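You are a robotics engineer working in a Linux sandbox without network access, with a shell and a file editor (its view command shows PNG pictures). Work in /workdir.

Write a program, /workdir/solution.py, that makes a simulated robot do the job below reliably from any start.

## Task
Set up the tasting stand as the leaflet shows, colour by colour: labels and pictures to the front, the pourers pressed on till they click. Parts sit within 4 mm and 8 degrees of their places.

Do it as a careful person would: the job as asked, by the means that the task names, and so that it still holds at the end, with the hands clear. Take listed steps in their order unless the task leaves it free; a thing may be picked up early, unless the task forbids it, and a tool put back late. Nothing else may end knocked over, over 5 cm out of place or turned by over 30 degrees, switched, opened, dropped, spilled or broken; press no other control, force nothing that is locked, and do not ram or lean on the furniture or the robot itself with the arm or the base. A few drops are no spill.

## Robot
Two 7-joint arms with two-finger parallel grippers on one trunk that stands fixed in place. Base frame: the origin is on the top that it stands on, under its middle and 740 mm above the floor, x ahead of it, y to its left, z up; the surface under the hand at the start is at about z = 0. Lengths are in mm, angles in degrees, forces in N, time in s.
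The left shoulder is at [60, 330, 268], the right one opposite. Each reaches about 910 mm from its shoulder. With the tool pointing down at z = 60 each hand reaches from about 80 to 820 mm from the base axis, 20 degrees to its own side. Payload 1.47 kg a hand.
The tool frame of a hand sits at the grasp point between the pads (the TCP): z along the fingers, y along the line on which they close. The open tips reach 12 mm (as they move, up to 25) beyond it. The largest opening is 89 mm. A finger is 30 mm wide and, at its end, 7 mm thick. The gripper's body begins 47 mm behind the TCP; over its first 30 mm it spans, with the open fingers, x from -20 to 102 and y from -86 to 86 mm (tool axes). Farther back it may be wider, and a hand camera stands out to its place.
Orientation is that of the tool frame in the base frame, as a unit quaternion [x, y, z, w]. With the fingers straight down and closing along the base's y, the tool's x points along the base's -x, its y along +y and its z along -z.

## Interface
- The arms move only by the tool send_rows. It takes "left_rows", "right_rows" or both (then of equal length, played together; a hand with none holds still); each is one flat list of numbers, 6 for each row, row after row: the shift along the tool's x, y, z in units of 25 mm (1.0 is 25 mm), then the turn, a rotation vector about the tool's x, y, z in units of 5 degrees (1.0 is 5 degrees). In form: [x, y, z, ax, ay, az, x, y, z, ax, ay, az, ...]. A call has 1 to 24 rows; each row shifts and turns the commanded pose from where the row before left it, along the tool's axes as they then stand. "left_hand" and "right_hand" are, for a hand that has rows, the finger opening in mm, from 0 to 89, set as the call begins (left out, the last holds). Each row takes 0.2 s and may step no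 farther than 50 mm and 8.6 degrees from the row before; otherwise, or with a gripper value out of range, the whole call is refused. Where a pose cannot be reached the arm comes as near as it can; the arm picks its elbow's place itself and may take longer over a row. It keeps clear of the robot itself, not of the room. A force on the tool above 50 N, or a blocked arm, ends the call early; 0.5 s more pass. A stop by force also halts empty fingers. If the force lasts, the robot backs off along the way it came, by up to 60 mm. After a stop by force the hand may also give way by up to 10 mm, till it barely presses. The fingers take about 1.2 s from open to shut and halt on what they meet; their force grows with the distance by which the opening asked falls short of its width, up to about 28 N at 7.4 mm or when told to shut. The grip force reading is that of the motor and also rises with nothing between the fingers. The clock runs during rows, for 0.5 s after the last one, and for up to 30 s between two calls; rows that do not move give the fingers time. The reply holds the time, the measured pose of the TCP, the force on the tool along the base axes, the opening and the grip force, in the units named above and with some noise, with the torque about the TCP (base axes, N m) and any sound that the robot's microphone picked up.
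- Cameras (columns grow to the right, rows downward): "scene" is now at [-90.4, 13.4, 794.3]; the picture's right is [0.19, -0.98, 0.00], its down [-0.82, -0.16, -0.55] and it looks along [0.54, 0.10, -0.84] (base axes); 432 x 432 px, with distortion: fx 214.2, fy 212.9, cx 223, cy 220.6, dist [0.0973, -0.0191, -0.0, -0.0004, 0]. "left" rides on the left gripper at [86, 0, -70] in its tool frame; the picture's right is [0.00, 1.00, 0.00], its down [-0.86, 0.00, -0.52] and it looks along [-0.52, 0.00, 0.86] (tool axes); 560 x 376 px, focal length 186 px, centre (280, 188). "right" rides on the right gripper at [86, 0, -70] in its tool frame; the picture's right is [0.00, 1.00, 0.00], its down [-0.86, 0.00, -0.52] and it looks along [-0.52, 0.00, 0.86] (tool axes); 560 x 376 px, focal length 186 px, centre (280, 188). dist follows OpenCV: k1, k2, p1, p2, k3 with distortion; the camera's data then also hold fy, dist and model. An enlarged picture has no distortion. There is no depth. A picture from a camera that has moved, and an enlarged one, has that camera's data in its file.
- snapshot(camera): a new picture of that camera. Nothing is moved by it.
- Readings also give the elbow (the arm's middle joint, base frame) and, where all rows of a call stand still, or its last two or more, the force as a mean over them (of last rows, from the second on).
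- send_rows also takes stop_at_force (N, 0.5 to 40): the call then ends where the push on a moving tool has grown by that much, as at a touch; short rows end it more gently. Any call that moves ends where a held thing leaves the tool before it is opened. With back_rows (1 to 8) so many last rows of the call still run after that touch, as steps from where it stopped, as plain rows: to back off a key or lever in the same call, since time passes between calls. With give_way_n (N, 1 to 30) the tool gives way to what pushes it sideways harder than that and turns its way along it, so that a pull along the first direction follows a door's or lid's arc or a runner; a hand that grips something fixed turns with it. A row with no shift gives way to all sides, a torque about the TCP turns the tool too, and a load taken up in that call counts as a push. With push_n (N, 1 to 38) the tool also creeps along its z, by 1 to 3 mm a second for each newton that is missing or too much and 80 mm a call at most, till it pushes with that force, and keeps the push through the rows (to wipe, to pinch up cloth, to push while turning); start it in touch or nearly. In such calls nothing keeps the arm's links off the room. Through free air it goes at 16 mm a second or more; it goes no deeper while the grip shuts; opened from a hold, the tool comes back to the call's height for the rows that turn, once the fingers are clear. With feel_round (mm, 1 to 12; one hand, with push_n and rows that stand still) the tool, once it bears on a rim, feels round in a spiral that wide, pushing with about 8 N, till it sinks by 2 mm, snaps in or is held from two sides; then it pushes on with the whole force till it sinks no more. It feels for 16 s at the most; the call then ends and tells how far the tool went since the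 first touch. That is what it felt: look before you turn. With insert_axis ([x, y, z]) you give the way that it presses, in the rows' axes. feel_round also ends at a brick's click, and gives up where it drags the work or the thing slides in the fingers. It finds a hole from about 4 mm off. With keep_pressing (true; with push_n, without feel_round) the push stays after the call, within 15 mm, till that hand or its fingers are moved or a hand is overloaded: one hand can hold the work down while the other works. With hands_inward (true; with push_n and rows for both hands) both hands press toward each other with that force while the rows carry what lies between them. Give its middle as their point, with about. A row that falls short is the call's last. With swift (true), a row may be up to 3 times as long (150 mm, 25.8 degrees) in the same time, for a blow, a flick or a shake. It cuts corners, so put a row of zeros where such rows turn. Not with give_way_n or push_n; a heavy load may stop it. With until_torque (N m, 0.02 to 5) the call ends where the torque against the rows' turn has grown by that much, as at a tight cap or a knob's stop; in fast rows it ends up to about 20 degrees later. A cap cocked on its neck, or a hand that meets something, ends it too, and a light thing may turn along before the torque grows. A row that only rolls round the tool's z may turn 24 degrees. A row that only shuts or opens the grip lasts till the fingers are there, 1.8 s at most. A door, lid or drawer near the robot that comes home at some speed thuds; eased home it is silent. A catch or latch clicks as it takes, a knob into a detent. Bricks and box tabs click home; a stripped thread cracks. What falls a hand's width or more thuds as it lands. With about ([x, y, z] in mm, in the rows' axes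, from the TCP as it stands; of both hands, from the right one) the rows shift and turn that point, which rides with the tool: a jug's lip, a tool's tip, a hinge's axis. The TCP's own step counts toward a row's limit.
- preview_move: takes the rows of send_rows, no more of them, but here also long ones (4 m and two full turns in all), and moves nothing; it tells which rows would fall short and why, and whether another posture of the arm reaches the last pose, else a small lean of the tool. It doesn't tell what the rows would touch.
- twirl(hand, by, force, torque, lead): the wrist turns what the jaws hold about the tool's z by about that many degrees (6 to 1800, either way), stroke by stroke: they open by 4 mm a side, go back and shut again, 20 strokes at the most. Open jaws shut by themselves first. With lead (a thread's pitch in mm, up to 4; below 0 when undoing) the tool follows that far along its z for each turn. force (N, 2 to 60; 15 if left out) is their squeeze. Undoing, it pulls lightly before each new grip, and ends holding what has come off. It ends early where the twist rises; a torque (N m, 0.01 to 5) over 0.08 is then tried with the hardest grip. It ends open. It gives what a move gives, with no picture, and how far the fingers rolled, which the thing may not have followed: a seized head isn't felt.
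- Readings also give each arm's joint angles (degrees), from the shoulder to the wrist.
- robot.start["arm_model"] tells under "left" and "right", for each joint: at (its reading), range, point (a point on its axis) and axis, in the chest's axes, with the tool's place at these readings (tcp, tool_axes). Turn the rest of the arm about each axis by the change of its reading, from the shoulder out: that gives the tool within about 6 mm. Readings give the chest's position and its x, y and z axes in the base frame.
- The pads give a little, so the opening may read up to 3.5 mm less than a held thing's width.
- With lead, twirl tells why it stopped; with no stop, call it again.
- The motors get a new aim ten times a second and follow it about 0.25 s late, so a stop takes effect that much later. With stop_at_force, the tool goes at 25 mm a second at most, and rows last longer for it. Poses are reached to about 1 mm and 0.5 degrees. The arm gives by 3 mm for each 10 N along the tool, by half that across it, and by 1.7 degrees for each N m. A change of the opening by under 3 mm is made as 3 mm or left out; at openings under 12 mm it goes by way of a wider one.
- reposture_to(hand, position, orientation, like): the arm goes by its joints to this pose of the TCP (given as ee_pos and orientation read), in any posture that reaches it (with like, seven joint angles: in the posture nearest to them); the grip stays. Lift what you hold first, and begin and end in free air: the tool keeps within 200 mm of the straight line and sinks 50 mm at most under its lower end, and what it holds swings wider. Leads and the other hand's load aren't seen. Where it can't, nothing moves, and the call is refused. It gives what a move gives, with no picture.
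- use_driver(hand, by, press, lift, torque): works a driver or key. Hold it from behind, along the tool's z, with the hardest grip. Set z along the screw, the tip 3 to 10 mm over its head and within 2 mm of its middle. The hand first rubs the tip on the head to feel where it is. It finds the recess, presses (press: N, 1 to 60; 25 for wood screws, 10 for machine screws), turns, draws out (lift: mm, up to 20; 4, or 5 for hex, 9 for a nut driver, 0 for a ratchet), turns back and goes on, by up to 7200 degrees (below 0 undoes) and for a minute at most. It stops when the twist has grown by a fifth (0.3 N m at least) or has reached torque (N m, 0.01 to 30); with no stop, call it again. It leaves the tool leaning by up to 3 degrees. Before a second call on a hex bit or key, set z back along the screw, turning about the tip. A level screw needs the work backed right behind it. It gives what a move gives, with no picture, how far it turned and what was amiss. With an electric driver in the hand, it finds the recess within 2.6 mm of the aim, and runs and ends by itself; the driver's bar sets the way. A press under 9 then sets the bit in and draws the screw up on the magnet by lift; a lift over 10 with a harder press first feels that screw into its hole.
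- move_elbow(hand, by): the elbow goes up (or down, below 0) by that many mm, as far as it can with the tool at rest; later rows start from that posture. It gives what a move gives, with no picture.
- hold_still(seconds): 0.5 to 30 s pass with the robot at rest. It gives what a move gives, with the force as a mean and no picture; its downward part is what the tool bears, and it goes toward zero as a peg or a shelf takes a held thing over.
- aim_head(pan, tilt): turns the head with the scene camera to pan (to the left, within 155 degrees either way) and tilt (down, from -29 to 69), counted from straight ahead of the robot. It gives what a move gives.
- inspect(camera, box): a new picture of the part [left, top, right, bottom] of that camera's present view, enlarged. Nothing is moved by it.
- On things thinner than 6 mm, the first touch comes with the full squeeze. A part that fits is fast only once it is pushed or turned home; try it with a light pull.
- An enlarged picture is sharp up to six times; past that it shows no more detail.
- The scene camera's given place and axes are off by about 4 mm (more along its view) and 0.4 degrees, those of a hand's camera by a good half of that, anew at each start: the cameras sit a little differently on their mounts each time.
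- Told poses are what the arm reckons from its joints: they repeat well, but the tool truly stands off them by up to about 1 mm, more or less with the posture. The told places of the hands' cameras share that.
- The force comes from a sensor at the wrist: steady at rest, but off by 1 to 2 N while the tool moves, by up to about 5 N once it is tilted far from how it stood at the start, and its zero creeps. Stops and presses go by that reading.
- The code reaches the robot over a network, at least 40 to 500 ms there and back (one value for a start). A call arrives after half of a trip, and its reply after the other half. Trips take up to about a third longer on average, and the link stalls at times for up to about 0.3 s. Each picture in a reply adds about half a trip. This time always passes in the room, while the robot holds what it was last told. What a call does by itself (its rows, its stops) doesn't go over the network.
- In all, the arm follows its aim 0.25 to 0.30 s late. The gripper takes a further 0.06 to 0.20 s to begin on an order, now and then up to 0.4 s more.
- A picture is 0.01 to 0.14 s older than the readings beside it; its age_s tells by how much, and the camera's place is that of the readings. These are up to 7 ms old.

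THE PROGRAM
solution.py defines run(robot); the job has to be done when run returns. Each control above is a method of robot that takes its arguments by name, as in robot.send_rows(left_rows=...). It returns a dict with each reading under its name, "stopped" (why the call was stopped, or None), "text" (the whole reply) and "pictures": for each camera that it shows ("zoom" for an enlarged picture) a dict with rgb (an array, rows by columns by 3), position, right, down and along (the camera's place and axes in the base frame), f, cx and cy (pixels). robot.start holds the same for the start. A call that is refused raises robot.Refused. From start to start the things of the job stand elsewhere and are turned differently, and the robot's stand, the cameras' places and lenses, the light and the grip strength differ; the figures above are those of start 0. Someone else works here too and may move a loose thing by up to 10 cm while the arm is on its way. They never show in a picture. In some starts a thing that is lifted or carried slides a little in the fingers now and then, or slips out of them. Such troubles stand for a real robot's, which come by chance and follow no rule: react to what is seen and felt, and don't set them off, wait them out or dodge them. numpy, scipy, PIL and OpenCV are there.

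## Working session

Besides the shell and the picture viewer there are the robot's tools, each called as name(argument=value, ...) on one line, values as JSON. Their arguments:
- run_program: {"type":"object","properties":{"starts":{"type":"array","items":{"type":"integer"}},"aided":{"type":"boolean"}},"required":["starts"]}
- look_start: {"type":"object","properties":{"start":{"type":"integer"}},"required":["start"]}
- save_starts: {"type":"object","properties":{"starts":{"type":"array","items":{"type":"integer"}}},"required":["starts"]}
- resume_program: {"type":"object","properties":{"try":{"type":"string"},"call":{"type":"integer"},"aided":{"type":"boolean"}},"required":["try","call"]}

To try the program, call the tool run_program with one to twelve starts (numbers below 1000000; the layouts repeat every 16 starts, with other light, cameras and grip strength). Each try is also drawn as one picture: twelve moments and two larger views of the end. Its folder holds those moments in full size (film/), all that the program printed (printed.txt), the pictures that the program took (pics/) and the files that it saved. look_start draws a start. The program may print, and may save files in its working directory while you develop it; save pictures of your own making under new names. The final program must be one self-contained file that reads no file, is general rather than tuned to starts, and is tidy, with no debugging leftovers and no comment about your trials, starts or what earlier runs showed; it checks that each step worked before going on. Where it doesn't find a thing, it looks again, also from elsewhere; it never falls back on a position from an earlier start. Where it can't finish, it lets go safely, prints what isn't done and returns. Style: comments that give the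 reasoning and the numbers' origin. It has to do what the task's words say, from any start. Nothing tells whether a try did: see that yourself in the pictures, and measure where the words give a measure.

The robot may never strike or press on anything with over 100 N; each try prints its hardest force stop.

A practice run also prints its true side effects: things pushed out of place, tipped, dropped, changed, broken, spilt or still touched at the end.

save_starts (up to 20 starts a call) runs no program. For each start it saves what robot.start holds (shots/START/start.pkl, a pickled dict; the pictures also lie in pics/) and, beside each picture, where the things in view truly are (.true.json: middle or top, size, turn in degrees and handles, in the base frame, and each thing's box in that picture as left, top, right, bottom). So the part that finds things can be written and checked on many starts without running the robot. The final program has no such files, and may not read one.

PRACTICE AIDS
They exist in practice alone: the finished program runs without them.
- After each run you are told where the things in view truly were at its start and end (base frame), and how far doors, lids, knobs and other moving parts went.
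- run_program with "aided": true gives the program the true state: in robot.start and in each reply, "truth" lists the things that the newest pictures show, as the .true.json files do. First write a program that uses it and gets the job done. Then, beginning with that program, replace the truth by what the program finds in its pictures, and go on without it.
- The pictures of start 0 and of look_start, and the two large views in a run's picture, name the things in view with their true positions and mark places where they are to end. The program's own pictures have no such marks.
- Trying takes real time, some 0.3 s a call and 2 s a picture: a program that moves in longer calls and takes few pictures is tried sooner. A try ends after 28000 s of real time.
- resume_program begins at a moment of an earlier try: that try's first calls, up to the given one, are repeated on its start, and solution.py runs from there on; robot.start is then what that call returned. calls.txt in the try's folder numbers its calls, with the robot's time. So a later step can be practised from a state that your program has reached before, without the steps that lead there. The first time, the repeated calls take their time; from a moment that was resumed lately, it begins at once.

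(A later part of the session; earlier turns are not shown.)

```bash
cd /workdir; cat src/d_world.py src/f_plan.py src/g_body.py
```

```text
# ---------------------------------------------------------------- the room and its things
# All sizes here were measured in pictures from the hand cameras.

# The room's origin is the table's far right corner, where the two walls meet;
# its x points into the back wall and its y along it to the left.
TABLE_SIZE = (796, 1199)
FRAME_DEPTH, FRAME_WIDTH, FRAME_FOOT, FRAME_SPAN = 38, 57, 204, (44, 1150)
FURNITURE = (
    ((0, -500, -500), (500, 2500, 2000)),           # back wall
    ((-2000, -500, -500), (500, 0, 2000)),          # side wall
    ((-FRAME_DEPTH, FRAME_SPAN[0], FRAME_FOOT), (100, FRAME_SPAN[1], 2000)),    # window
    ((-275, 1160, 380), (100, 2500, 2000)),         # shelf
    ((-2000, -100, -500), (-890, 150, 2000)),       # door frame
    ((-700, 1230, -100), (100, 2500, 140)),         # what stands on the bench
)
# The leaflet's page, 420 by 305, leans back on an easel; its origin is its lower edge's middle.
LEAFLET_PAGE = shift(y=-96.5) @ spin("x", -29)


# The robot's own trunk, and the feet of its arms.
TRUNK = block(np.eye(4), (-150, -65, 0), (65, 65, 950), 60)
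FEET = [drum(shift(SHOULDER[0], side * SHOULDER[1]), 60, 0, 300) for side in (1, -1)]

# The stand's origin is under its middle; its front is toward -y. Each of its four columns
# has a pocket for the bottle at the back, a well for the cup and a slot for the tile.
STAND_HALF, STAND_TOP = (145, 85), 38
COLUMNS = (-105, -35, 35, 105)
POCKET_Y, WELL_Y, SLOT_Y = 54, -6.2, -64.5
POCKET_FLOOR, WELL_FLOOR, SLOT_FLOOR = 15, 28, 27
POCKET_HALF, WELL_RADIUS, SLOT_HALF, BEVEL = 19.2, 18.35, (25.25, 5.4), 1.5
BOARD_HALF, BOARD_TOP = (90, 145), 9
# One board is a rack, with pegs for the pourers and pairs of rails for the tiles.
PEGS, RAILS = grid((-45, 45), (30, 100)), grid((-45, 45), (-40, -110))


# Two opposite faces: frames whose y runs from one to the other, their distance, the flat
# part of them (half its width, its bottom and top) and a price for using them at all.
Grip = namedtuple("Grip", "frames width half bottom top price")
ALL_ROUND = spin("z", np.arange(0, 360, 15))


class Part:
    """A loose part. Its origin is the middle of its foot; its label or picture faces -y."""

    kind = ""
    height = 0
    symmetry = 0        # the turn after which its shape is the same; 0 if it is round
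    boxes = ()          # half width, half depth, bottom, top, radius of the upright edges
    cover = ()          # balls that hold it: x, y, z, radius
    rests = ()          # how it is tipped in the ways that it can lie
    skin = ()           # patches; those of layer 0 show its colour, those of layer 1 don't
    shells = ()         # convex bodies that give outlines, and whether each has its colour
    rims = ()           # closed lines on its top
    label = None        # points all over its label or picture, column by column
    grips = ()          # where it may be pinched
    seat = (0, 0)       # its y and z in a column of the stand
    depth = 0           # how far it goes into its seat

    def __init__(self, colour, pose=None):
        self.colour, self.pose = colour, pose
        self.last_place = None      # where it was before it went missing
        self.column = None          # the colour of the column in which it is seated
        self.failures = 0

    def __str__(self):
        return f"{self.colour} {self.kind}"

    @property
    def middle(self):
        return carry(self.pose, [(0, 0, self.height / 2)])[0]

    @property
    def upright(self):
        return lean(self.pose) < 20

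    def solids(self, margin=0.0, pose=None):
        return [block(self.pose if pose is None else pose, np.array([-x, -y, bottom]) - margin,
                      np.array([x, y, top]) + margin, max(rounding + margin, 0))
                for x, y, bottom, top, rounding in self.boxes]

    def balls(self, pose):
        balls = np.array(self.cover, float)
        return np.c_[carry(pose, balls[:, :3]), balls[:, 3]]

    def pieces(self, margin, pose=None):
        """Convex pieces that hold it, for masking it in pictures."""
        return [carry(self.pose if pose is None else pose,
                      np.concatenate([oblong(x + margin, y + margin, z, max(rounding + margin, 0))
                                      for z in (bottom - margin, top + margin)]))
                for x, y, bottom, top, rounding in self.boxes]

    def lowered(self, poses, floor):
        """The poses, each at the height at which the part touches what is under it."""
        spine = np.concatenate([grid([0], [0], np.linspace(bottom, top, 7), [radius])
                                for _, radius, bottom, top, _ in self.boxes])
        points = carry(poses, spine[:, :3])
        lowest = points[..., 2] - spine[:, 3] * np.sin(np.radians(lean(poses)))[..., None]
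        return shift(z=(floor(points) - lowest).max(-1)) @ poses

    def probes(self, view, pose, reach, screens):
        screens = screens + self.solids(-4, pose)[:1]
        probes = [EdgeProbe(view, pose, silhouette(body, view, pose, 2), reach,
                            self.colour if coloured else None, screens)
                  for body, coloured in self.shells]
        if carry(inverse(pose), [view.eye])[0, 2] > self.height + 15:
            probes += [EdgeProbe(view, pose, trace(rim, 1.5), reach, None, screens)
                       for rim in self.rims]
        return probes


def turned(*profile):
    return np.concatenate([ring(radius, z) for radius, z in profile])


class Bottle(Part):
    kind, height, symmetry = "bottle", 126, 90
    skin_top = 100
    boxes = ((18, 18, 0, 98, 4), (10, 10, 98, 126, 10))
    cover = ((0, 0, 16, 24), (0, 0, 40, 24), (0, 0, 63, 24), (0, 0, 86, 24), (0, 0, 115, 14))
    rests = (spin("y", 90), spin("y", 62))      # flat, and with its shoulder on the stand
    skin = (*casing(16, 16, 3, 92, 10), lathe(((17.5, 92), (9, 100)), 8),
            lathe(((9.3, 104), (9.3, 126), (0, 126)), 10, layer=1))
    shells = ((np.r_[oblong(17.3, 17.3, 0, 5), oblong(17.3, 17.3, 92, 5), ring(9.5, 101)], False),
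              (np.r_[oblong(16.3, 16.3, 4, 3.5), oblong(16.3, 16.3, 92, 3.5), ring(9, 101)], True),
              (turned((9.3, 100), (9.3, 125.5)), False))
    rims = (ring(8.3, 126), oblong(17, 17, 90, 6))
    label = grid(range(-10, 11), [-17.5], range(44, 84)).reshape(21, -1, 3)
    grips = (Grip(ALL_ROUND[::6], 36, 13, 4, 90, 0), Grip(ALL_ROUND[::6], 20, 0, 102, 126, 1))
    seat, depth = (POCKET_Y, POCKET_FLOOR), STAND_TOP - POCKET_FLOOR


class Pourer(Part):
    kind, height = "pourer", 54
    skin_top = 21
    boxes = ((14, 14, 0, 22, 14), (4.5, 4.5, 22, 54, 4.5))
    cover = ((0, 0, 11, 17), (0, 0, 42, 13))
    rests = (spin("y", 90), spin("y", 107))     # on its cap alone, and on the spout's tip too
    skin = (lathe(((0, 0), (14, 0), (14, 19), (9, 22)), 6), lathe(((8.5, 22), (0, 29)), 6, layer=1))
    shells = ((turned((13.7, 0), (13.8, 19), (11.2, 21.5)), True),
              (turned((4, 28), (2, 53.7)), False))
    rims = (ring(8.7, 22),)
    grips = (Grip(ALL_ROUND, 28, 0, 0, 19, 0),)
    depth = 14
    seat = (POCKET_Y, POCKET_FLOOR + Bottle.height - depth)


class Cup(Part):
    kind, height = "cup", 50
    skin_top = 50
    boxes = ((18, 18, 0, 25, 18), (19.6, 19.6, 25, 50, 19.6))
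    cover = ((0, 0, 15, 21), (0, 0, 36, 24))
    rests = (spin("y", 85), spin("y", 180))
    skin = (lathe(((0, 0), (15.5, 0), (19.7, 50), (16.5, 50)), 8),
            lathe(((16.5, 50), (0, 50)), 8, layer=1))
    shells = ((turned((15.9, 0.3), (19.9, 49.3), (19, 50)), True),)
    rims = (ring(17.2, 49.7),)
    grips = (Grip(ALL_ROUND, 39.5, 0, 24, 50, 0),)
    seat, depth = (WELL_Y, WELL_FLOOR), STAND_TOP - WELL_FLOOR


class Tile(Part):
    kind, height, symmetry = "tile", 42, 180
    skin_top = 42
    boxes = ((24, 4.5, 0, 42, 1),)
    cover = tuple(grid((-12, 12), [0], (11, 31), [15]))
    rests = (spin("x", -90),)
    skin = (*casing(24, 4.5, 0, 42, 7), lid(42, (-24, 24), (-4.5, 4.5), 5))
    shells = ((np.r_[oblong(22.8, 3.3, 0), oblong(23.9, 4.4, 1.2, 1.5),
                     oblong(23.9, 4.4, 40.8, 1.5), oblong(22.8, 3.3, 42)], True),)
    label = grid(range(-10, 11), [-4.5], range(14, 39)).reshape(21, -1, 3)
    grips = (Grip(ALL_ROUND[::12], 9, 22, 16, 41, 0), Grip(ALL_ROUND[6::12], 48, 3, 14, 41, 1))
    seat, depth = (SLOT_Y, SLOT_FLOOR), STAND_TOP - SLOT_FLOOR


class World:
    """What has been seen so far."""

    def __init__(self):
        self.room = self.leaflet = self.stand = self.rack = None
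        self.columns = {}   # each colour's x on the stand
        self.boards, self.parts = [], []
        self.doubt = 0      # how far the furniture may be from where it is thought to be
        self.surveyed = False

    def leaflet_solid(self):
        return block(self.leaflet @ LEAFLET_PAGE, (-212, -1, -60), (212, 150, 307))

    def stand_solid(self):
        x, y = STAND_HALF
        return block(self.stand, (-x, -y, 0), (x, y, STAND_TOP))

    def floor(self, points):
        """The height of what lies under these points: table, board or stand."""
        heights = np.zeros(points.shape[:-1])
        tops = [(board, BOARD_HALF, BOARD_TOP) for board in self.boards]
        for pose, half, top in tops + [(self.stand, STAND_HALF, STAND_TOP)]:
            heights[(np.abs(carry(inverse(pose), points)[..., :2]) < half).all(-1)] = top
        return heights

    def screens(self, without=()):
        """What may stand between a camera and a part."""
        return [self.stand_solid(), self.leaflet_solid()] + [
            solid for part in self.parts if part.pose is not None and part not in without
            for solid in part.solids()]

    def ground(self):
        """The table and the boards."""
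        x, y = BOARD_HALF
        return [block(self.room, (-2000, -500, -500), (500, 2500, 0))] + [
            block(board, (-x, -y, 0), (x, y, BOARD_TOP)) for board in self.boards]

    def fixtures(self):
        doubt = np.array([self.doubt, self.doubt, 0])
        return [TRUNK, self.leaflet_solid()] + [block(self.room, low - doubt, high + doubt)
                                                for low, high in FURNITURE]

    def things(self, without=()):
        """All that stands on the ground or round it."""
        solids = self.fixtures()
        if not self.surveyed:       # a bottle may stand anywhere on the table
            return solids + [block(self.room, (-TABLE_SIZE[0], 0, 0), (0, TABLE_SIZE[1], 140))]
        solids += [drum(self.rack @ shift(*peg), 10, 0, 19) for peg in PEGS]
        solids += [block(self.rack @ shift(*rail), (-22, -11, 0), (22, 11, 18)) for rail in RAILS]
        return solids + self.screens(without)

    def solids(self, without=()):
        return self.ground() + self.things(without)

    def seat(self, part, colour):
        return self.stand @ shift(self.columns[colour], *part.seat)

    def seated(self, kind, colour):
        return next((part for part in self.parts
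                     if isinstance(part, kind) and part.column == colour), None)

    def move_stand(self, pose):
        for part in self.parts:
            if part.column:
                part.pose = pose @ inverse(self.stand) @ part.pose
        self.stand = pose


# ------------------------------------------------------------------- planning a transfer

PAD_HALF, PAD_LENGTH = 15, 36
RELEASE = 9         # the fingers open by this much to let go
HOVER = 65          # a part is brought to this height over its goal, and looked at there
Transfer = namedtuple("Transfer", "cost arm grasp width opening rise posture goal")


@functools.cache
def grasp_families(kind):
    """All ways to pinch a kind of part, as (tool poses in the part's axes, prices, width).

    The grasps of one family differ only by a small shift, so the arm reaches all or none.
    A grasp is cheap where the pads cover much of the part, in their middle and near its own.
    """
    part = kind("", np.eye(4))
    families = []
    for grip in kind.grips:
        tip = fingertip(grip.width)
        face = grid(np.arange(-grip.half, grip.half + 1), [0], np.arange(grip.bottom, grip.top + 1))
        x, z = grid(range(-15, 16, 3), np.linspace(grip.bottom - 6, grip.top + 4, 19)).T
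        for tilt in (0, *np.outer((8, 16, 30, 45, 60, 75, 90), (1, -1)).ravel()):
            tools = shift(x, 0, z) @ spin("y", 180 + tilt) @ shift(z=-tip)
            on_pad = carry(inverse(tools), face)
            weights = (np.minimum(PAD_HALF - np.abs(on_pad[..., 0]), PAD_LENGTH / 2
                                  - np.abs(on_pad[..., 2] - tip + PAD_LENGTH / 2)) / 3).clip(0, 1)
            weights /= weights.sum(1, keepdims=True) + 1e-9
            middles = weights @ face
            extent = np.sqrt(12 * (weights * length(face - middles[:, None]) ** 2).sum(1))
            lever = length(carry(grip.frames[0], middles) - (0, 0, kind.skin_top / 2))
            prices = (grip.price + 10 / extent.clip(1) + (lever / 70) ** 2
                      + ((weights * on_pad[..., 0]).sum(1) / 14) ** 2)
            good = extent > 5
            for opening, gap in ((grip.width, -1.5), (FULL_OPEN, 6)):
                good &= gap_of_balls(part.solids(), grip.frames[0] @ tools, hand_balls(opening)) > gap
            for stretch in np.unique((z - z.min()) // 40):
                members = np.flatnonzero(good & ((z - z.min()) // 40 == stretch))
                if len(members):
                    families += [(frame @ tools[members], prices[members], grip.width)
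                                 for frame in grip.frames]
    return families


def raised(tools, height):
    """Tool poses moved upward, in the plane in which the fingers pass a part."""
    closing = tools[..., :3, 1]
    return shift(*(height * unit((0, 0, 1) - closing * closing[..., 2:])).T) @ tools


def slant_price(tool):
    return ((180 - lean(tool)) / 55) ** 2 + (tool[2, 1] / 0.25) ** 2


def nearby(solids, places, reach):
    return [solid for solid in solids if distance([solid], places).min() < reach] or solids[:1]


def hand_gap(solids, tools, opening):
    """The hand's clearance on its way down to each of these poses."""
    return np.min([gap_of_balls(solids, raised(tools, height), hand_balls(opening))
                   for height in (0, 30, 70)], 0)


def tightness(gaps):
    """A price for coming close. Poses are known to about 1 mm, and 9 mm is ample."""
    return np.where(gaps > 0.8, 4 * (1 - gaps / 9).clip(0) ** 2 + 0.2 * (1 - gaps / 30).clip(0), np.inf)


def best_goal(arm, obstacles, tools, prices):
    """Of many places for the tool, the number of the cheapest in reach, and its cost."""
    best = None, np.inf
    for number in np.argsort(prices)[:30]:
        if prices[number] + 0.5 >= best[1]:
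            break
        cost = arm.reach(obstacles, [raised(tools[number], HOVER), tools[number]])[1] / 2
        if prices[number] + cost < best[1]:
            best = number, prices[number] + cost
    return best


def plan_transfer(body, part, goals, goal_prices):
    """The cheapest way for one hand to bring a part to one of these goals, or None."""
    ground, things = body.world.ground(), body.world.things([part])
    round_part, round_goals = nearby(things, part.middle, 260), nearby(things, goals[:, :3, 3], 260)
    obstacles = {arm: body.obstacles(arm, [part]) for arm in body.arms}
    families = [(grasps, prices + slant_price(part.pose @ grasps[0]) + slant_price(goals[0] @ grasps[0]),
                 width) for grasps, prices, width in grasp_families(type(part))]
    top = np.concatenate(part.pieces(0))[:, 2].max()
    best = Transfer(12, *[None] * 7)
    for grasps, prices, width in sorted(families, key=lambda family: family[1].min()):
        if prices.min() + 0.7 > best.cost:      # the arm's postures cost about that at least
            break
        # The tips come forward as the fingers shut, and must still clear the ground then.
        clear = np.min([gap_of_balls(ground, pose @ grasps, hand_balls(width))
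                        for pose in (part.pose, goals[0])], 0) > 1.5
        if not clear.any():
            continue
        grasps, margins = grasps[clear], (9, 6, 4, 2.5)
        prices = prices[clear] + [
            tightness(hand_gap(round_part, part.pose @ grasps, width + 2 * margin))
            + tightness(np.array(margin)) for margin in margins]
        margin, member = np.unravel_index(prices.argmin(), prices.shape)
        if prices.min() + 0.7 > best.cost:
            continue
        pick, places = part.pose @ grasps[member], goals @ grasps[member]
        rise = max(top + 25 - carry(pick, hand_balls(width)[:8, :3])[:, 2].min(), 50)
        place_prices = goal_prices + tightness(hand_gap(round_goals, places, width + RELEASE))
        for arm in body.arms:
            posture, cost = arm.reach(obstacles[arm], [raised(pick, rise), pick])
            cost = prices.min() + cost / 2 + 0.3 * (arm is not body.working)
            if cost < best.cost:
                # A hand that leans toward its shoulder is the likeliest to get there.
                outward = (places[:, :3, 2] * unit(places[:, :3, 3] - arm.shoulder))[:, :2].sum(1)
                number, more = best_goal(arm, obstacles[arm], places,
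                                         place_prices + 0.5 * (outward.max() - outward))
                if cost + more < best.cost:
                    best = Transfer(cost + more, arm, grasps[member], width,
                                    width + 2 * margins[margin], rise, posture, goals[number])
    return best if best.arm else None


def bare_goals(world, part, tip):
    """Poses for a part, tipped that way, on a few bare spots of the table, and their prices."""
    depth, width = TABLE_SIZE
    spots = carry(world.room, grid(range(120 - depth, -200, 20), range(200, width - 120, 20), [0]))
    feet = [drum(shift(SHOULDER[0], side * SHOULDER[1]), 150, 0, 300) for side in (1, -1)]
    gaps = distance(world.ground()[1:] + world.things([part]) + feet, spots + (0, 0, 5))
    prices = 3 * (1 - gaps / 95).clip(0) ** 2 + length(spots - part.middle) / 800
    prices[gaps < (part.height / 2 + 25 if lean(tip) > 20 else 45)] = np.inf
    places = []
    while len(places) < 5 and prices.min() < np.inf:
        best = prices.argmin()
        places.append(grid(*spots[best, :2, None], range(0, 360, 30), [prices[best]]))
        prices[length(spots - spots[best]) < 110] = np.inf
    if not places:
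        raise Setback("there is no bare spot on the table")
    places = np.concatenate(places)
    return part.lowered(on_table(places) @ tip @ shift(z=-part.height / 2), world.floor), places[:, 3]


# ------------------------------------------------------------------- the robot as a whole

class Body:
    """Both arms with their cameras. One works at a time; the other waits out of the way."""

    def __init__(self, robot, world):
        self.link, self.world = Link(robot), world
        self.arms = [Arm(self.link, "left"), Arm(self.link, "right")]
        self.cameras = {arm: Camera(arm) for arm in self.arms}
        self.working = None

    def other(self, arm):
        return self.arms[arm is self.arms[0]]

    def rest_posture(self, arm):
        """Raised over its own shoulder, turned as far as the furniture asks for."""
        postures = grid(range(-10, 91, 20), (-8, 8), [0], [42], [0], [65], [0])
        postures[:, 6] = np.clip(arm.joints[6], -90, 90)
        gaps = arm.gap(self.world.solids(), postures, arm.hand())
        return postures[np.argmax(gaps.clip(None, 40) - 0.05 * np.abs(postures[:, 0]))]

    def obstacles(self, arm, without=()):
        other = self.other(arm)
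        posture = other.joints if self.working is arm else self.rest_posture(other)
        return self.world.solids(without=(arm.load, *without)) + other.solids(posture)

    def rest(self, arm):
        other = self.other(arm)
        arm.travel(self.world.solids() + other.solids(other.joints), self.rest_posture(arm))

    def travel(self, arm, posture):
        if self.working is not arm:
            self.working = None
            self.rest(self.other(arm))
            self.working = arm
        arm.travel(self.obstacles(arm), posture)

    def aim(self, arms, target, eyes, prices):
        """Points a camera at the target from the cheapest eye in reach, and returns it.

        The arms are given in the order of preference.
        """
        away = eyes - target
        facing = (shift(*eyes.T) @ spin("z", bearing(away[:, 1], away[:, 0]))
                  @ spin("y", 180 + bearing(length(away[:, :2]), away[:, 2])))
        # The fingers fill the picture's lower part, so the target goes above its middle.
        rolls = spin("z", np.arange(0, 360, 30)) @ spin("x", -14) @ inverse(CAMERA_MOUNT)
        tools = (facing[:, None] @ rolls).reshape(-1, 4, 4)
        prices = np.repeat(prices, len(rolls)) + ((180 - lean(tools)) / 75) ** 2
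        order = np.argsort(prices)[:600]
        offers = []
        for arm in arms:
            solids = self.obstacles(arm)
            clear = gap_of_balls(solids, tools[order], arm.hand(FULL_OPEN)) > TRAVEL_GAP + 12
            best, own = np.inf, []
            for i in order[clear][:150]:
                if prices[i] > best:
                    break
                posture, cost = arm.reach(solids, tools[i:i + 1])
                if cost < np.inf:
                    best = min(best, prices[i] + cost)
                    own.append((prices[i] + cost + 2 * arms.index(arm), arm, posture))
            offers += sorted(own, key=lambda offer: offer[0])[:3]
            if best < 3:
                break
        for _, arm, posture in sorted(offers, key=lambda offer: offer[0]):
            try:
                self.travel(arm, posture)
            except Setback as setback:
                print(setback)
                continue
            return self.cameras[arm]
        raise Setback("no camera can be brought to look there")

    def look_from(self, arms, target, direction, slope, reach):
        """Aims from about that compass direction, slope and distance, with a free sight."""
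        changes = grid(range(-180, 180, 20), (-24, -12, 0, 12, 24), (1, 1.25, 1.6))
        slopes = (slope + changes[:, 1]).clip(20, 88)
        rays = spin("z", direction + changes[:, 0]) @ spin("y", -slopes)
        eyes = target + rays[:, :3, 0] * reach * changes[:, 2:]
        prices = (changes[:, 0] / 40) ** 2 + (changes[:, 1] / 18) ** 2 + 3 * (changes[:, 2] - 1)
        itself = [part for part in self.world.parts
                  if part.pose is not None and length(part.middle - target) < 15]
        sight = target + (eyes - target)[:, None] * np.linspace(0.15, 0.9, 14)[:, None]
        prices += 3 * (1 - distance(self.world.solids(itself), sight).min(1) / 20).clip(0, 1.5)
        return self.aim(arms, target, eyes, prices)
```

```bash
cd /workdir; cat src/e_find.py
```

```text
# ------------------------------------------------------------------------ finding things

def find_room(views, guess):
    """The room's pose, from the blue window frame on the wall behind the table."""
    face = shift(x=-FRAME_DEPTH) @ spin("z", -90)      # its x runs toward the side wall
    (right, left), low, high = FRAME_SPAN, FRAME_FOOT, FRAME_FOOT + FRAME_WIDTH
    patches = [panel(face, (-left, -right), (low, high), 14),
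               panel(face, (-left, FRAME_WIDTH - left), (high, 480), 14),
               panel(face, (-right - FRAME_WIDTH, -right), (high, 480), 14),
               panel(face, (-left, -right), (low - 28, low), 14, layer=1),
               panel(face, (-right, 28 - right), (low, 400), 14, layer=1),
               panel(face, (-left - 28, -left), (low, 400), 14, layer=1)]
    layers = [(view.shows("navy") - 0.2 * view.seen, -view.shows("navy")) for view in views]
    match = Match(patches, views, layers)
    middle = shift(y=(left + right) / 2)                # turned about this, it settles sooner
    poses = guess @ middle @ on_table(grid(range(-45, 61, 15), range(-120, 121, 30),
                                           range(-8, 9, 2)))
    pose, score = search(lambda poses: match(poses @ inverse(middle)), poses, (15, 20, 0, 0, 0, 1.5))
    return pose @ inverse(middle), score


def fit_room(views, world):
    """The room's exact pose, from the table's two free edges and the feet of the two walls."""
    depth, width = TABLE_SIZE
    rim = trace(np.array([(0, 0, 0), (-depth, 0, 0), (-depth, width, 0), (0, width, 0.0)]), 6)
    free = (rim[:, 0] < 1 - depth) | (rim[:, 1] > width - 1)
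    screens = [world.leaflet_solid(), TRUNK]

    def probes_at(pose, reach):
        return [EdgeProbe(view, pose, rim[chosen], reach, material, screens)
                for view in views for chosen, material in ((free, "grey"), (~free, None))]

    return fit_edges(probes_at, world.room, (20, 20, 0, 0, 0, 2), (36, 18, 9),
                     shift(-depth / 2, width / 2))


def find_leaflet(views):
    """The leaflet's pose, from where the brown drawings lie on its white page."""
    page = LEAFLET_PAGE
    drawings = (((59, 196), (27, 109)), ((-80, 35), (28, 80)), ((-185, -112), (180, 213)))
    margins = (((-208, 208), (2, 16)), ((-208, -198), (16, 300)), ((199, 208), (16, 300)),
               ((47, 56), (16, 140)), ((56, 199), (113, 145)), ((-198, -96), (75, 105)),
               ((-198, -100), (140, 168)), ((-198, -100), (224, 245)))
    patches = [panel(page, *spans, 11) for spans in drawings]
    patches += [panel(page, *spans, 11, layer=1) for spans in margins]
    inks = [view.seen - view.shows("grey") for view in views]
    match = Match(patches, views, [(ink - 0.3 * view.seen, -1.3 * ink)
                                   for view, ink in zip(views, inks)])
    # It stands somewhere ahead, with its page more or less toward the robot.
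    places = grid(range(420, 780, 16), range(-400, 401, 16), range(-50, 51, 5))
    poses = spin("z", places[:, 2]) @ shift(places[:, 0], places[:, 1]) @ spin("z", -90)
    return search(match, poses, (12, 12, 0, 0, 0, 3))


def table_places(room, step, turns):
    """Level poses all over the table."""
    return room @ on_table(grid(np.arange(-step / 2, -TABLE_SIZE[0], -step),
                                np.arange(step / 2, TABLE_SIZE[1], step), turns))


def stand_openings(bevel, z):
    shapes = ((POCKET_Y, oblong(POCKET_HALF + bevel, POCKET_HALF + bevel, z)),
              (WELL_Y, ring(WELL_RADIUS + bevel, z)),
              (SLOT_Y, oblong(SLOT_HALF[0] + bevel, SLOT_HALF[1] + bevel, z)))
    return [loop + (x, y, 0) for x in COLUMNS for y, loop in shapes]


def fit_stand(views, pose, screens=(), reaches=(6, 3), seats=()):
    """Fits the rim of the stand's top, and the upper and lower edges of its openings' bevels."""
    upper = stand_openings(BEVEL, STAND_TOP) + [oblong(*STAND_HALF, STAND_TOP)]
    upper = np.concatenate([trace(loop, 4) for loop in upper])
    lower = np.concatenate([trace(loop, 4) for loop in stand_openings(0, STAND_TOP - BEVEL)])
    bevels = np.cross((0, 0, 1), lower[:, 3:]) + (0, 0, 1)

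    def probes_at(pose, reach):
        probes = []
        for view in views:
            sights = unit(carry(inverse(pose), [view.eye]) - lower[:, :3])
            lines = np.r_[upper, lower[(sights * bevels).sum(1) > 0.6]]
            probes.append(EdgeProbe(view, pose, lines, reach, screens=screens))
        return probes

    return fit_edges(probes_at, pose, (10, 10, 0, 0, 0, 5), reaches, seats=seats)


def find_stand(views, room):
    """The stand's rough pose: an oak top with four coloured discs and a row of dark pockets."""
    x, y = STAND_HALF
    patches = [lid(STAND_TOP, (-x, x), span, 19) for span in ((-y, WELL_Y - 22), (WELL_Y + 22, y))]
    for column in COLUMNS:
        across = (column - 14, column + 14)
        patches += [lid(WELL_FLOOR + 4, across, (WELL_Y - 14, WELL_Y + 14), 9, layer=1),
                    lid(STAND_TOP, across, (POCKET_Y - 17, POCKET_Y + 3), 10, layer=2),
                    lid(STAND_TOP, across, (-POCKET_Y - 3, -POCKET_Y + 17), 10, layer=3)]
    layers = []
    for view in views:
        coloured = sum(view.shows(colour) for colour in COLOURS)
        shade = (np.median(view.light) - view.light) * view.shows("oak")
        layers.append((view.shows("oak") - 0.5 * view.shows("grey"),
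                       4 * coloured - 2 * view.seen, 2 * shade, -2 * shade))
    rough = Match([np.concatenate(patches)[::5]], views, layers)
    poses = table_places(room, 22, range(0, 180, 10))
    poses = poses[np.argsort(-rough(poses))[:4]]
    return search(Match(patches, views, layers), np.r_[poses, poses @ spin("z", 180)],
                  (10, 10, 0, 0, 0, 5), keep=8)


def read_columns(views, stand):
    """Which colour belongs in which column, from the discs in the wells."""
    def amount(colour, column):
        disc = carry(stand, ring(8, WELL_FLOOR, 8) + (column, WELL_Y, 0))
        return sum(view.at(view.shows(colour), disc).mean() for view in views)

    order = max(itertools.permutations(COLOURS), key=lambda order: sum(map(amount, order, COLUMNS)))
    return dict(zip(order, COLUMNS))


def find_boards(views, room):
    """The two pine boards that the parts come on."""
    x, y = BOARD_HALF
    patches = [lid(BOARD_TOP, (-x, x), (-y, y), 12)]
    layers = [[view.shows("pine") - 1.2 * view.shows("grey") - 0.1 * view.shows("oak")]
              for view in views]
    match = Match(patches, views, layers)
    poses = table_places(room, 30, range(0, 180, 15))
    scores = Match([patches[0][::7]], views, layers)(poses)
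    rim = trace(oblong(x, y, BOARD_TOP), 4)
    boards = []
    for _ in range(2):
        rough, _ = search(match, poses[np.argsort(-scores)[:10]], (12, 12, 0, 0, 0, 6))
        boards.append(fit_edges(lambda pose, reach: [EdgeProbe(view, pose, rim, reach) for view in views],
                                rough, (10, 10, 0, 0, 0, 5), (12, 6, 4))[0])
        scores[length(poses[:, :2, 3] - rough[:2, 3]) < 2 * y] = -np.inf
    return boards


def open_table(view, world, known=()):
    """Where a view shows the table top, less all that has a part's colours without being one."""
    table = carry(world.room, grid((6 - TABLE_SIZE[0], 30), (-30, TABLE_SIZE[1] - 6), [0]))
    x, y = STAND_HALF
    decoys = [corners(TRUNK), carry(world.leaflet @ LEAFLET_PAGE, grid((-205, 205), [0], (18, 305))),
              carry(world.stand, grid((-x, x), (-y - 1, -y + 1), (4, STAND_TOP - 4)))]
    decoys += [carry(world.stand, loop) for loop in stand_openings(3, STAND_TOP)]
    decoys += [piece for part in known for piece in part.pieces(3)]
    return view.seen * view.outline([table]) * (1 - view.outline(decoys))


def colour_layers(view, colour, world, without):
    """Layers for the skin of a part of this colour, and last the mask that they are cut to.

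    Another colour says nothing: that part may stand in front.
    """
    known = [part for part in world.parts if part.pose is not None and part not in without
             and colour in (part.colour, "black")]
    mask, own = open_table(view, world, known), view.shows(colour)
    bare = (view.shows("grey") + view.shows("pine") + view.shows("oak")) * (1 - own)
    return np.array([(own - 0.35 * bare) * mask, -0.5 * own * mask, mask])


def colour_spots(views, layers, colour, world):
    """Up to twelve places over which several views show a colour."""
    spots = table_places(world.room, 8, [0])[:, :3, 3]
    spots[:, 2] = world.floor(spots)
    points = spots + grid([0], [0], (10, 18) if colour == "black" else (8, 24, 42, 90))[:, None]
    steep = [(4 * unit(view.eye - spots)[:, 2] - 1.6).clip(0, 1) for view in views]
    hits = np.array([weight * view.at(cv2.blur(view.shows(colour) * stack[-1], (11, 11)), points)
                     for view, stack, weight in zip(views, layers, steep)])
    chances = sum(weight * view.at(stack[-1], points)
                  for view, stack, weight in zip(views, layers, steep))
    votes = ((hits.sum(0) - hits.max(0)) / (chances - 0.5).clip(1)).max(0)
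    if colour == "black":       # a shadow is long or wide, a pourer isn't
        votes -= 1.7 * cv2.blur(votes.reshape(-1, round(TABLE_SIZE[1] / 8)), (9, 9)).ravel()
    votes[distance(world.fixtures() + FEET, spots) < 10] = 0
    found = []
    while len(found) < 12 and votes.max() > 0.12:
        found.append(spots[votes.argmax()])
        votes[length(spots - found[-1]) < 36] = 0
    return found


def settle(part, match, world, spot):
    """For each way a part can stand or lie near a spot, the pose that suits its colour best."""
    def resting(middles):
        return part.lowered(middles @ shift(z=-part.height / 2), world.floor)

    found = []
    for tip in (np.eye(4), *part.rests):
        level = abs(tip[2, 2]) > 0.9
        places = grid((-16, -8, 0, 8, 16), (-16, -8, 0, 8, 16),
                      range(0, max(part.symmetry, 1) if level else 360, 20))
        middle, _ = search(lambda middles: match(resting(middles)),
                           shift(*spot[:2]) @ on_table(places) @ tip,
                           (5, 5, 0, 0, 0, 9), keep=1 if level else 2)
        found.append(resting(middle))
    return found


def fit_part(part, views, pose, screens, freedom=None, reaches=(6, 3, 2), axes=np.eye(4)):
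    """A part's exact pose near a rough one, from its outlines, and the share of them that fits."""
    if freedom is None:
        freedom = (6, 6, 1, 0, 0, 12) if lean(pose) < 1 else (6, 6, 4, 6, 6, 12)
    pivot = shift(z=part.height / 2)
    pivot[:3, :3] = pose[:3, :3].T @ axes[:3, :3]
    return fit_edges(lambda pose, reach: [probe for view in views
                                          for probe in part.probes(view, pose, reach, screens)],
                     pose, freedom, reaches, pivot)


def pin_down(part, views, layers, world, spot):
    """The best pose for a part near a spot, and its merit.

    That is the share of its outlines that fits, lessened if little of its colour shows.
    """
    match = Match(part.skin, views, layers, loose=True)
    guesses = settle(part, match, world, spot)
    guesses = [guess for guess, score in zip(guesses, match(np.array(guesses))) if score > 0]
    if not guesses:
        part.debug = 0, 0
        return np.eye(4), 0.0
    # Colour alone hardly tells which end is which, nor how a square body is turned.
    end_over_end = shift(z=part.skin_top) @ spin("y", 180)
    guesses += [part.lowered(guess @ end_over_end @ spin("z", 180), world.floor)
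                for guess in guesses if abs(lean(guess) - 90) < 6]
    if part.symmetry and lean(guesses[0]) < 1:
        guesses += list(guesses[0] @ spin("z", (-30, -15, 15, 30, 45)))
    poses, shares = zip(*[fit_part(part, views, guess, world.screens([part])) for guess in guesses])
    colours = match(np.array(poses))
    best = np.argmax(np.array(shares) + 0.3 * colours / np.abs(colours).max().clip(1))
    covered = Match(part.skin, views, [(stack[-1], 0 * stack[-1]) for stack in layers], loose=True)
    filled = colours[best] / (covered(poses[best][None])[0] + 300)
    part.debug = shares[best], filled
    return poses[best], shares[best] * np.clip(filled / 0.15, 0, 1)


def print_on(part, pose, views, screens):
    """How much print shows where the label would be in this pose; None if no view tells.

    Print changes from line to line, whereas glare and mirror images are broad or run
    lengthwise. The measure is the mean change for each mm up the face.
    """
    points = carry(pose, part.label)
    middle = points.mean((0, 1))
    facing = [-pose[:3, 1] @ unit(view.eye - middle)
              * (view.sees(points[::4, ::4].reshape(-1, 3), screens).mean() > 0.9) for view in views]
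    if max(facing) < 0.25:
        return None
    view = views[np.argmax(facing)]
    face = cv2.remap(view.contrast, view.pixels(points).astype("f4"), None, cv2.INTER_LINEAR)
    return np.median(length(np.diff(cv2.blur(face, (3, 1)), axis=1)).clip(0, 0.1).mean(1))


def find_parts(views, world, wanted):
    """Gives the wanted parts their rough poses, or None where they don't show."""
    for part in wanted:
        part.pose = None
    for colour in (*COLOURS, "black"):
        missing = [part for part in wanted if part.colour == colour]
        if not missing:
            continue
        layers = {view: colour_layers(view, colour, world, missing) for view in views}
        offers = {type(part): [] for part in missing}
        for spot in colour_spots(views, layers.values(), colour, world):
            near = [view for view in views if view.sees(spot[None] + (0, 0, 20), world.screens())[0]]
            near = sorted(near, key=lambda view: length(view.eye - spot))[:4]
            for kind in offers if len(near) > 1 else ():
                offer = kind(colour)
                offer.pose, merit = pin_down(offer, near, [layers[view] for view in near], world, spot)
                offers[kind].append((merit, offer))
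        for part, (merit, offer) in share_out(missing, offers).items():
            part.pose = offer.pose
            part.debug = merit, *offer.debug


def share_out(parts, offers):
    """An offer for as many parts as can have one, such that no two fill the same space."""
    def in_order(order):
        chosen = {}
        for part in order:
            taken = [solid for _, offer in chosen.values() for solid in offer.solids()]
            free = [(merit, offer) for merit, offer in offers[type(part)] if merit > 0.22
                    and (not taken or distance(taken, offer.middle[None])[0] > 8)]
            if free:
                chosen[part] = max(free, key=lambda entry: entry[0])
        return chosen

    return max(map(in_order, itertools.permutations(parts)),
               key=lambda chosen: sum(merit - 0.2 for merit, _ in chosen.values()))
```

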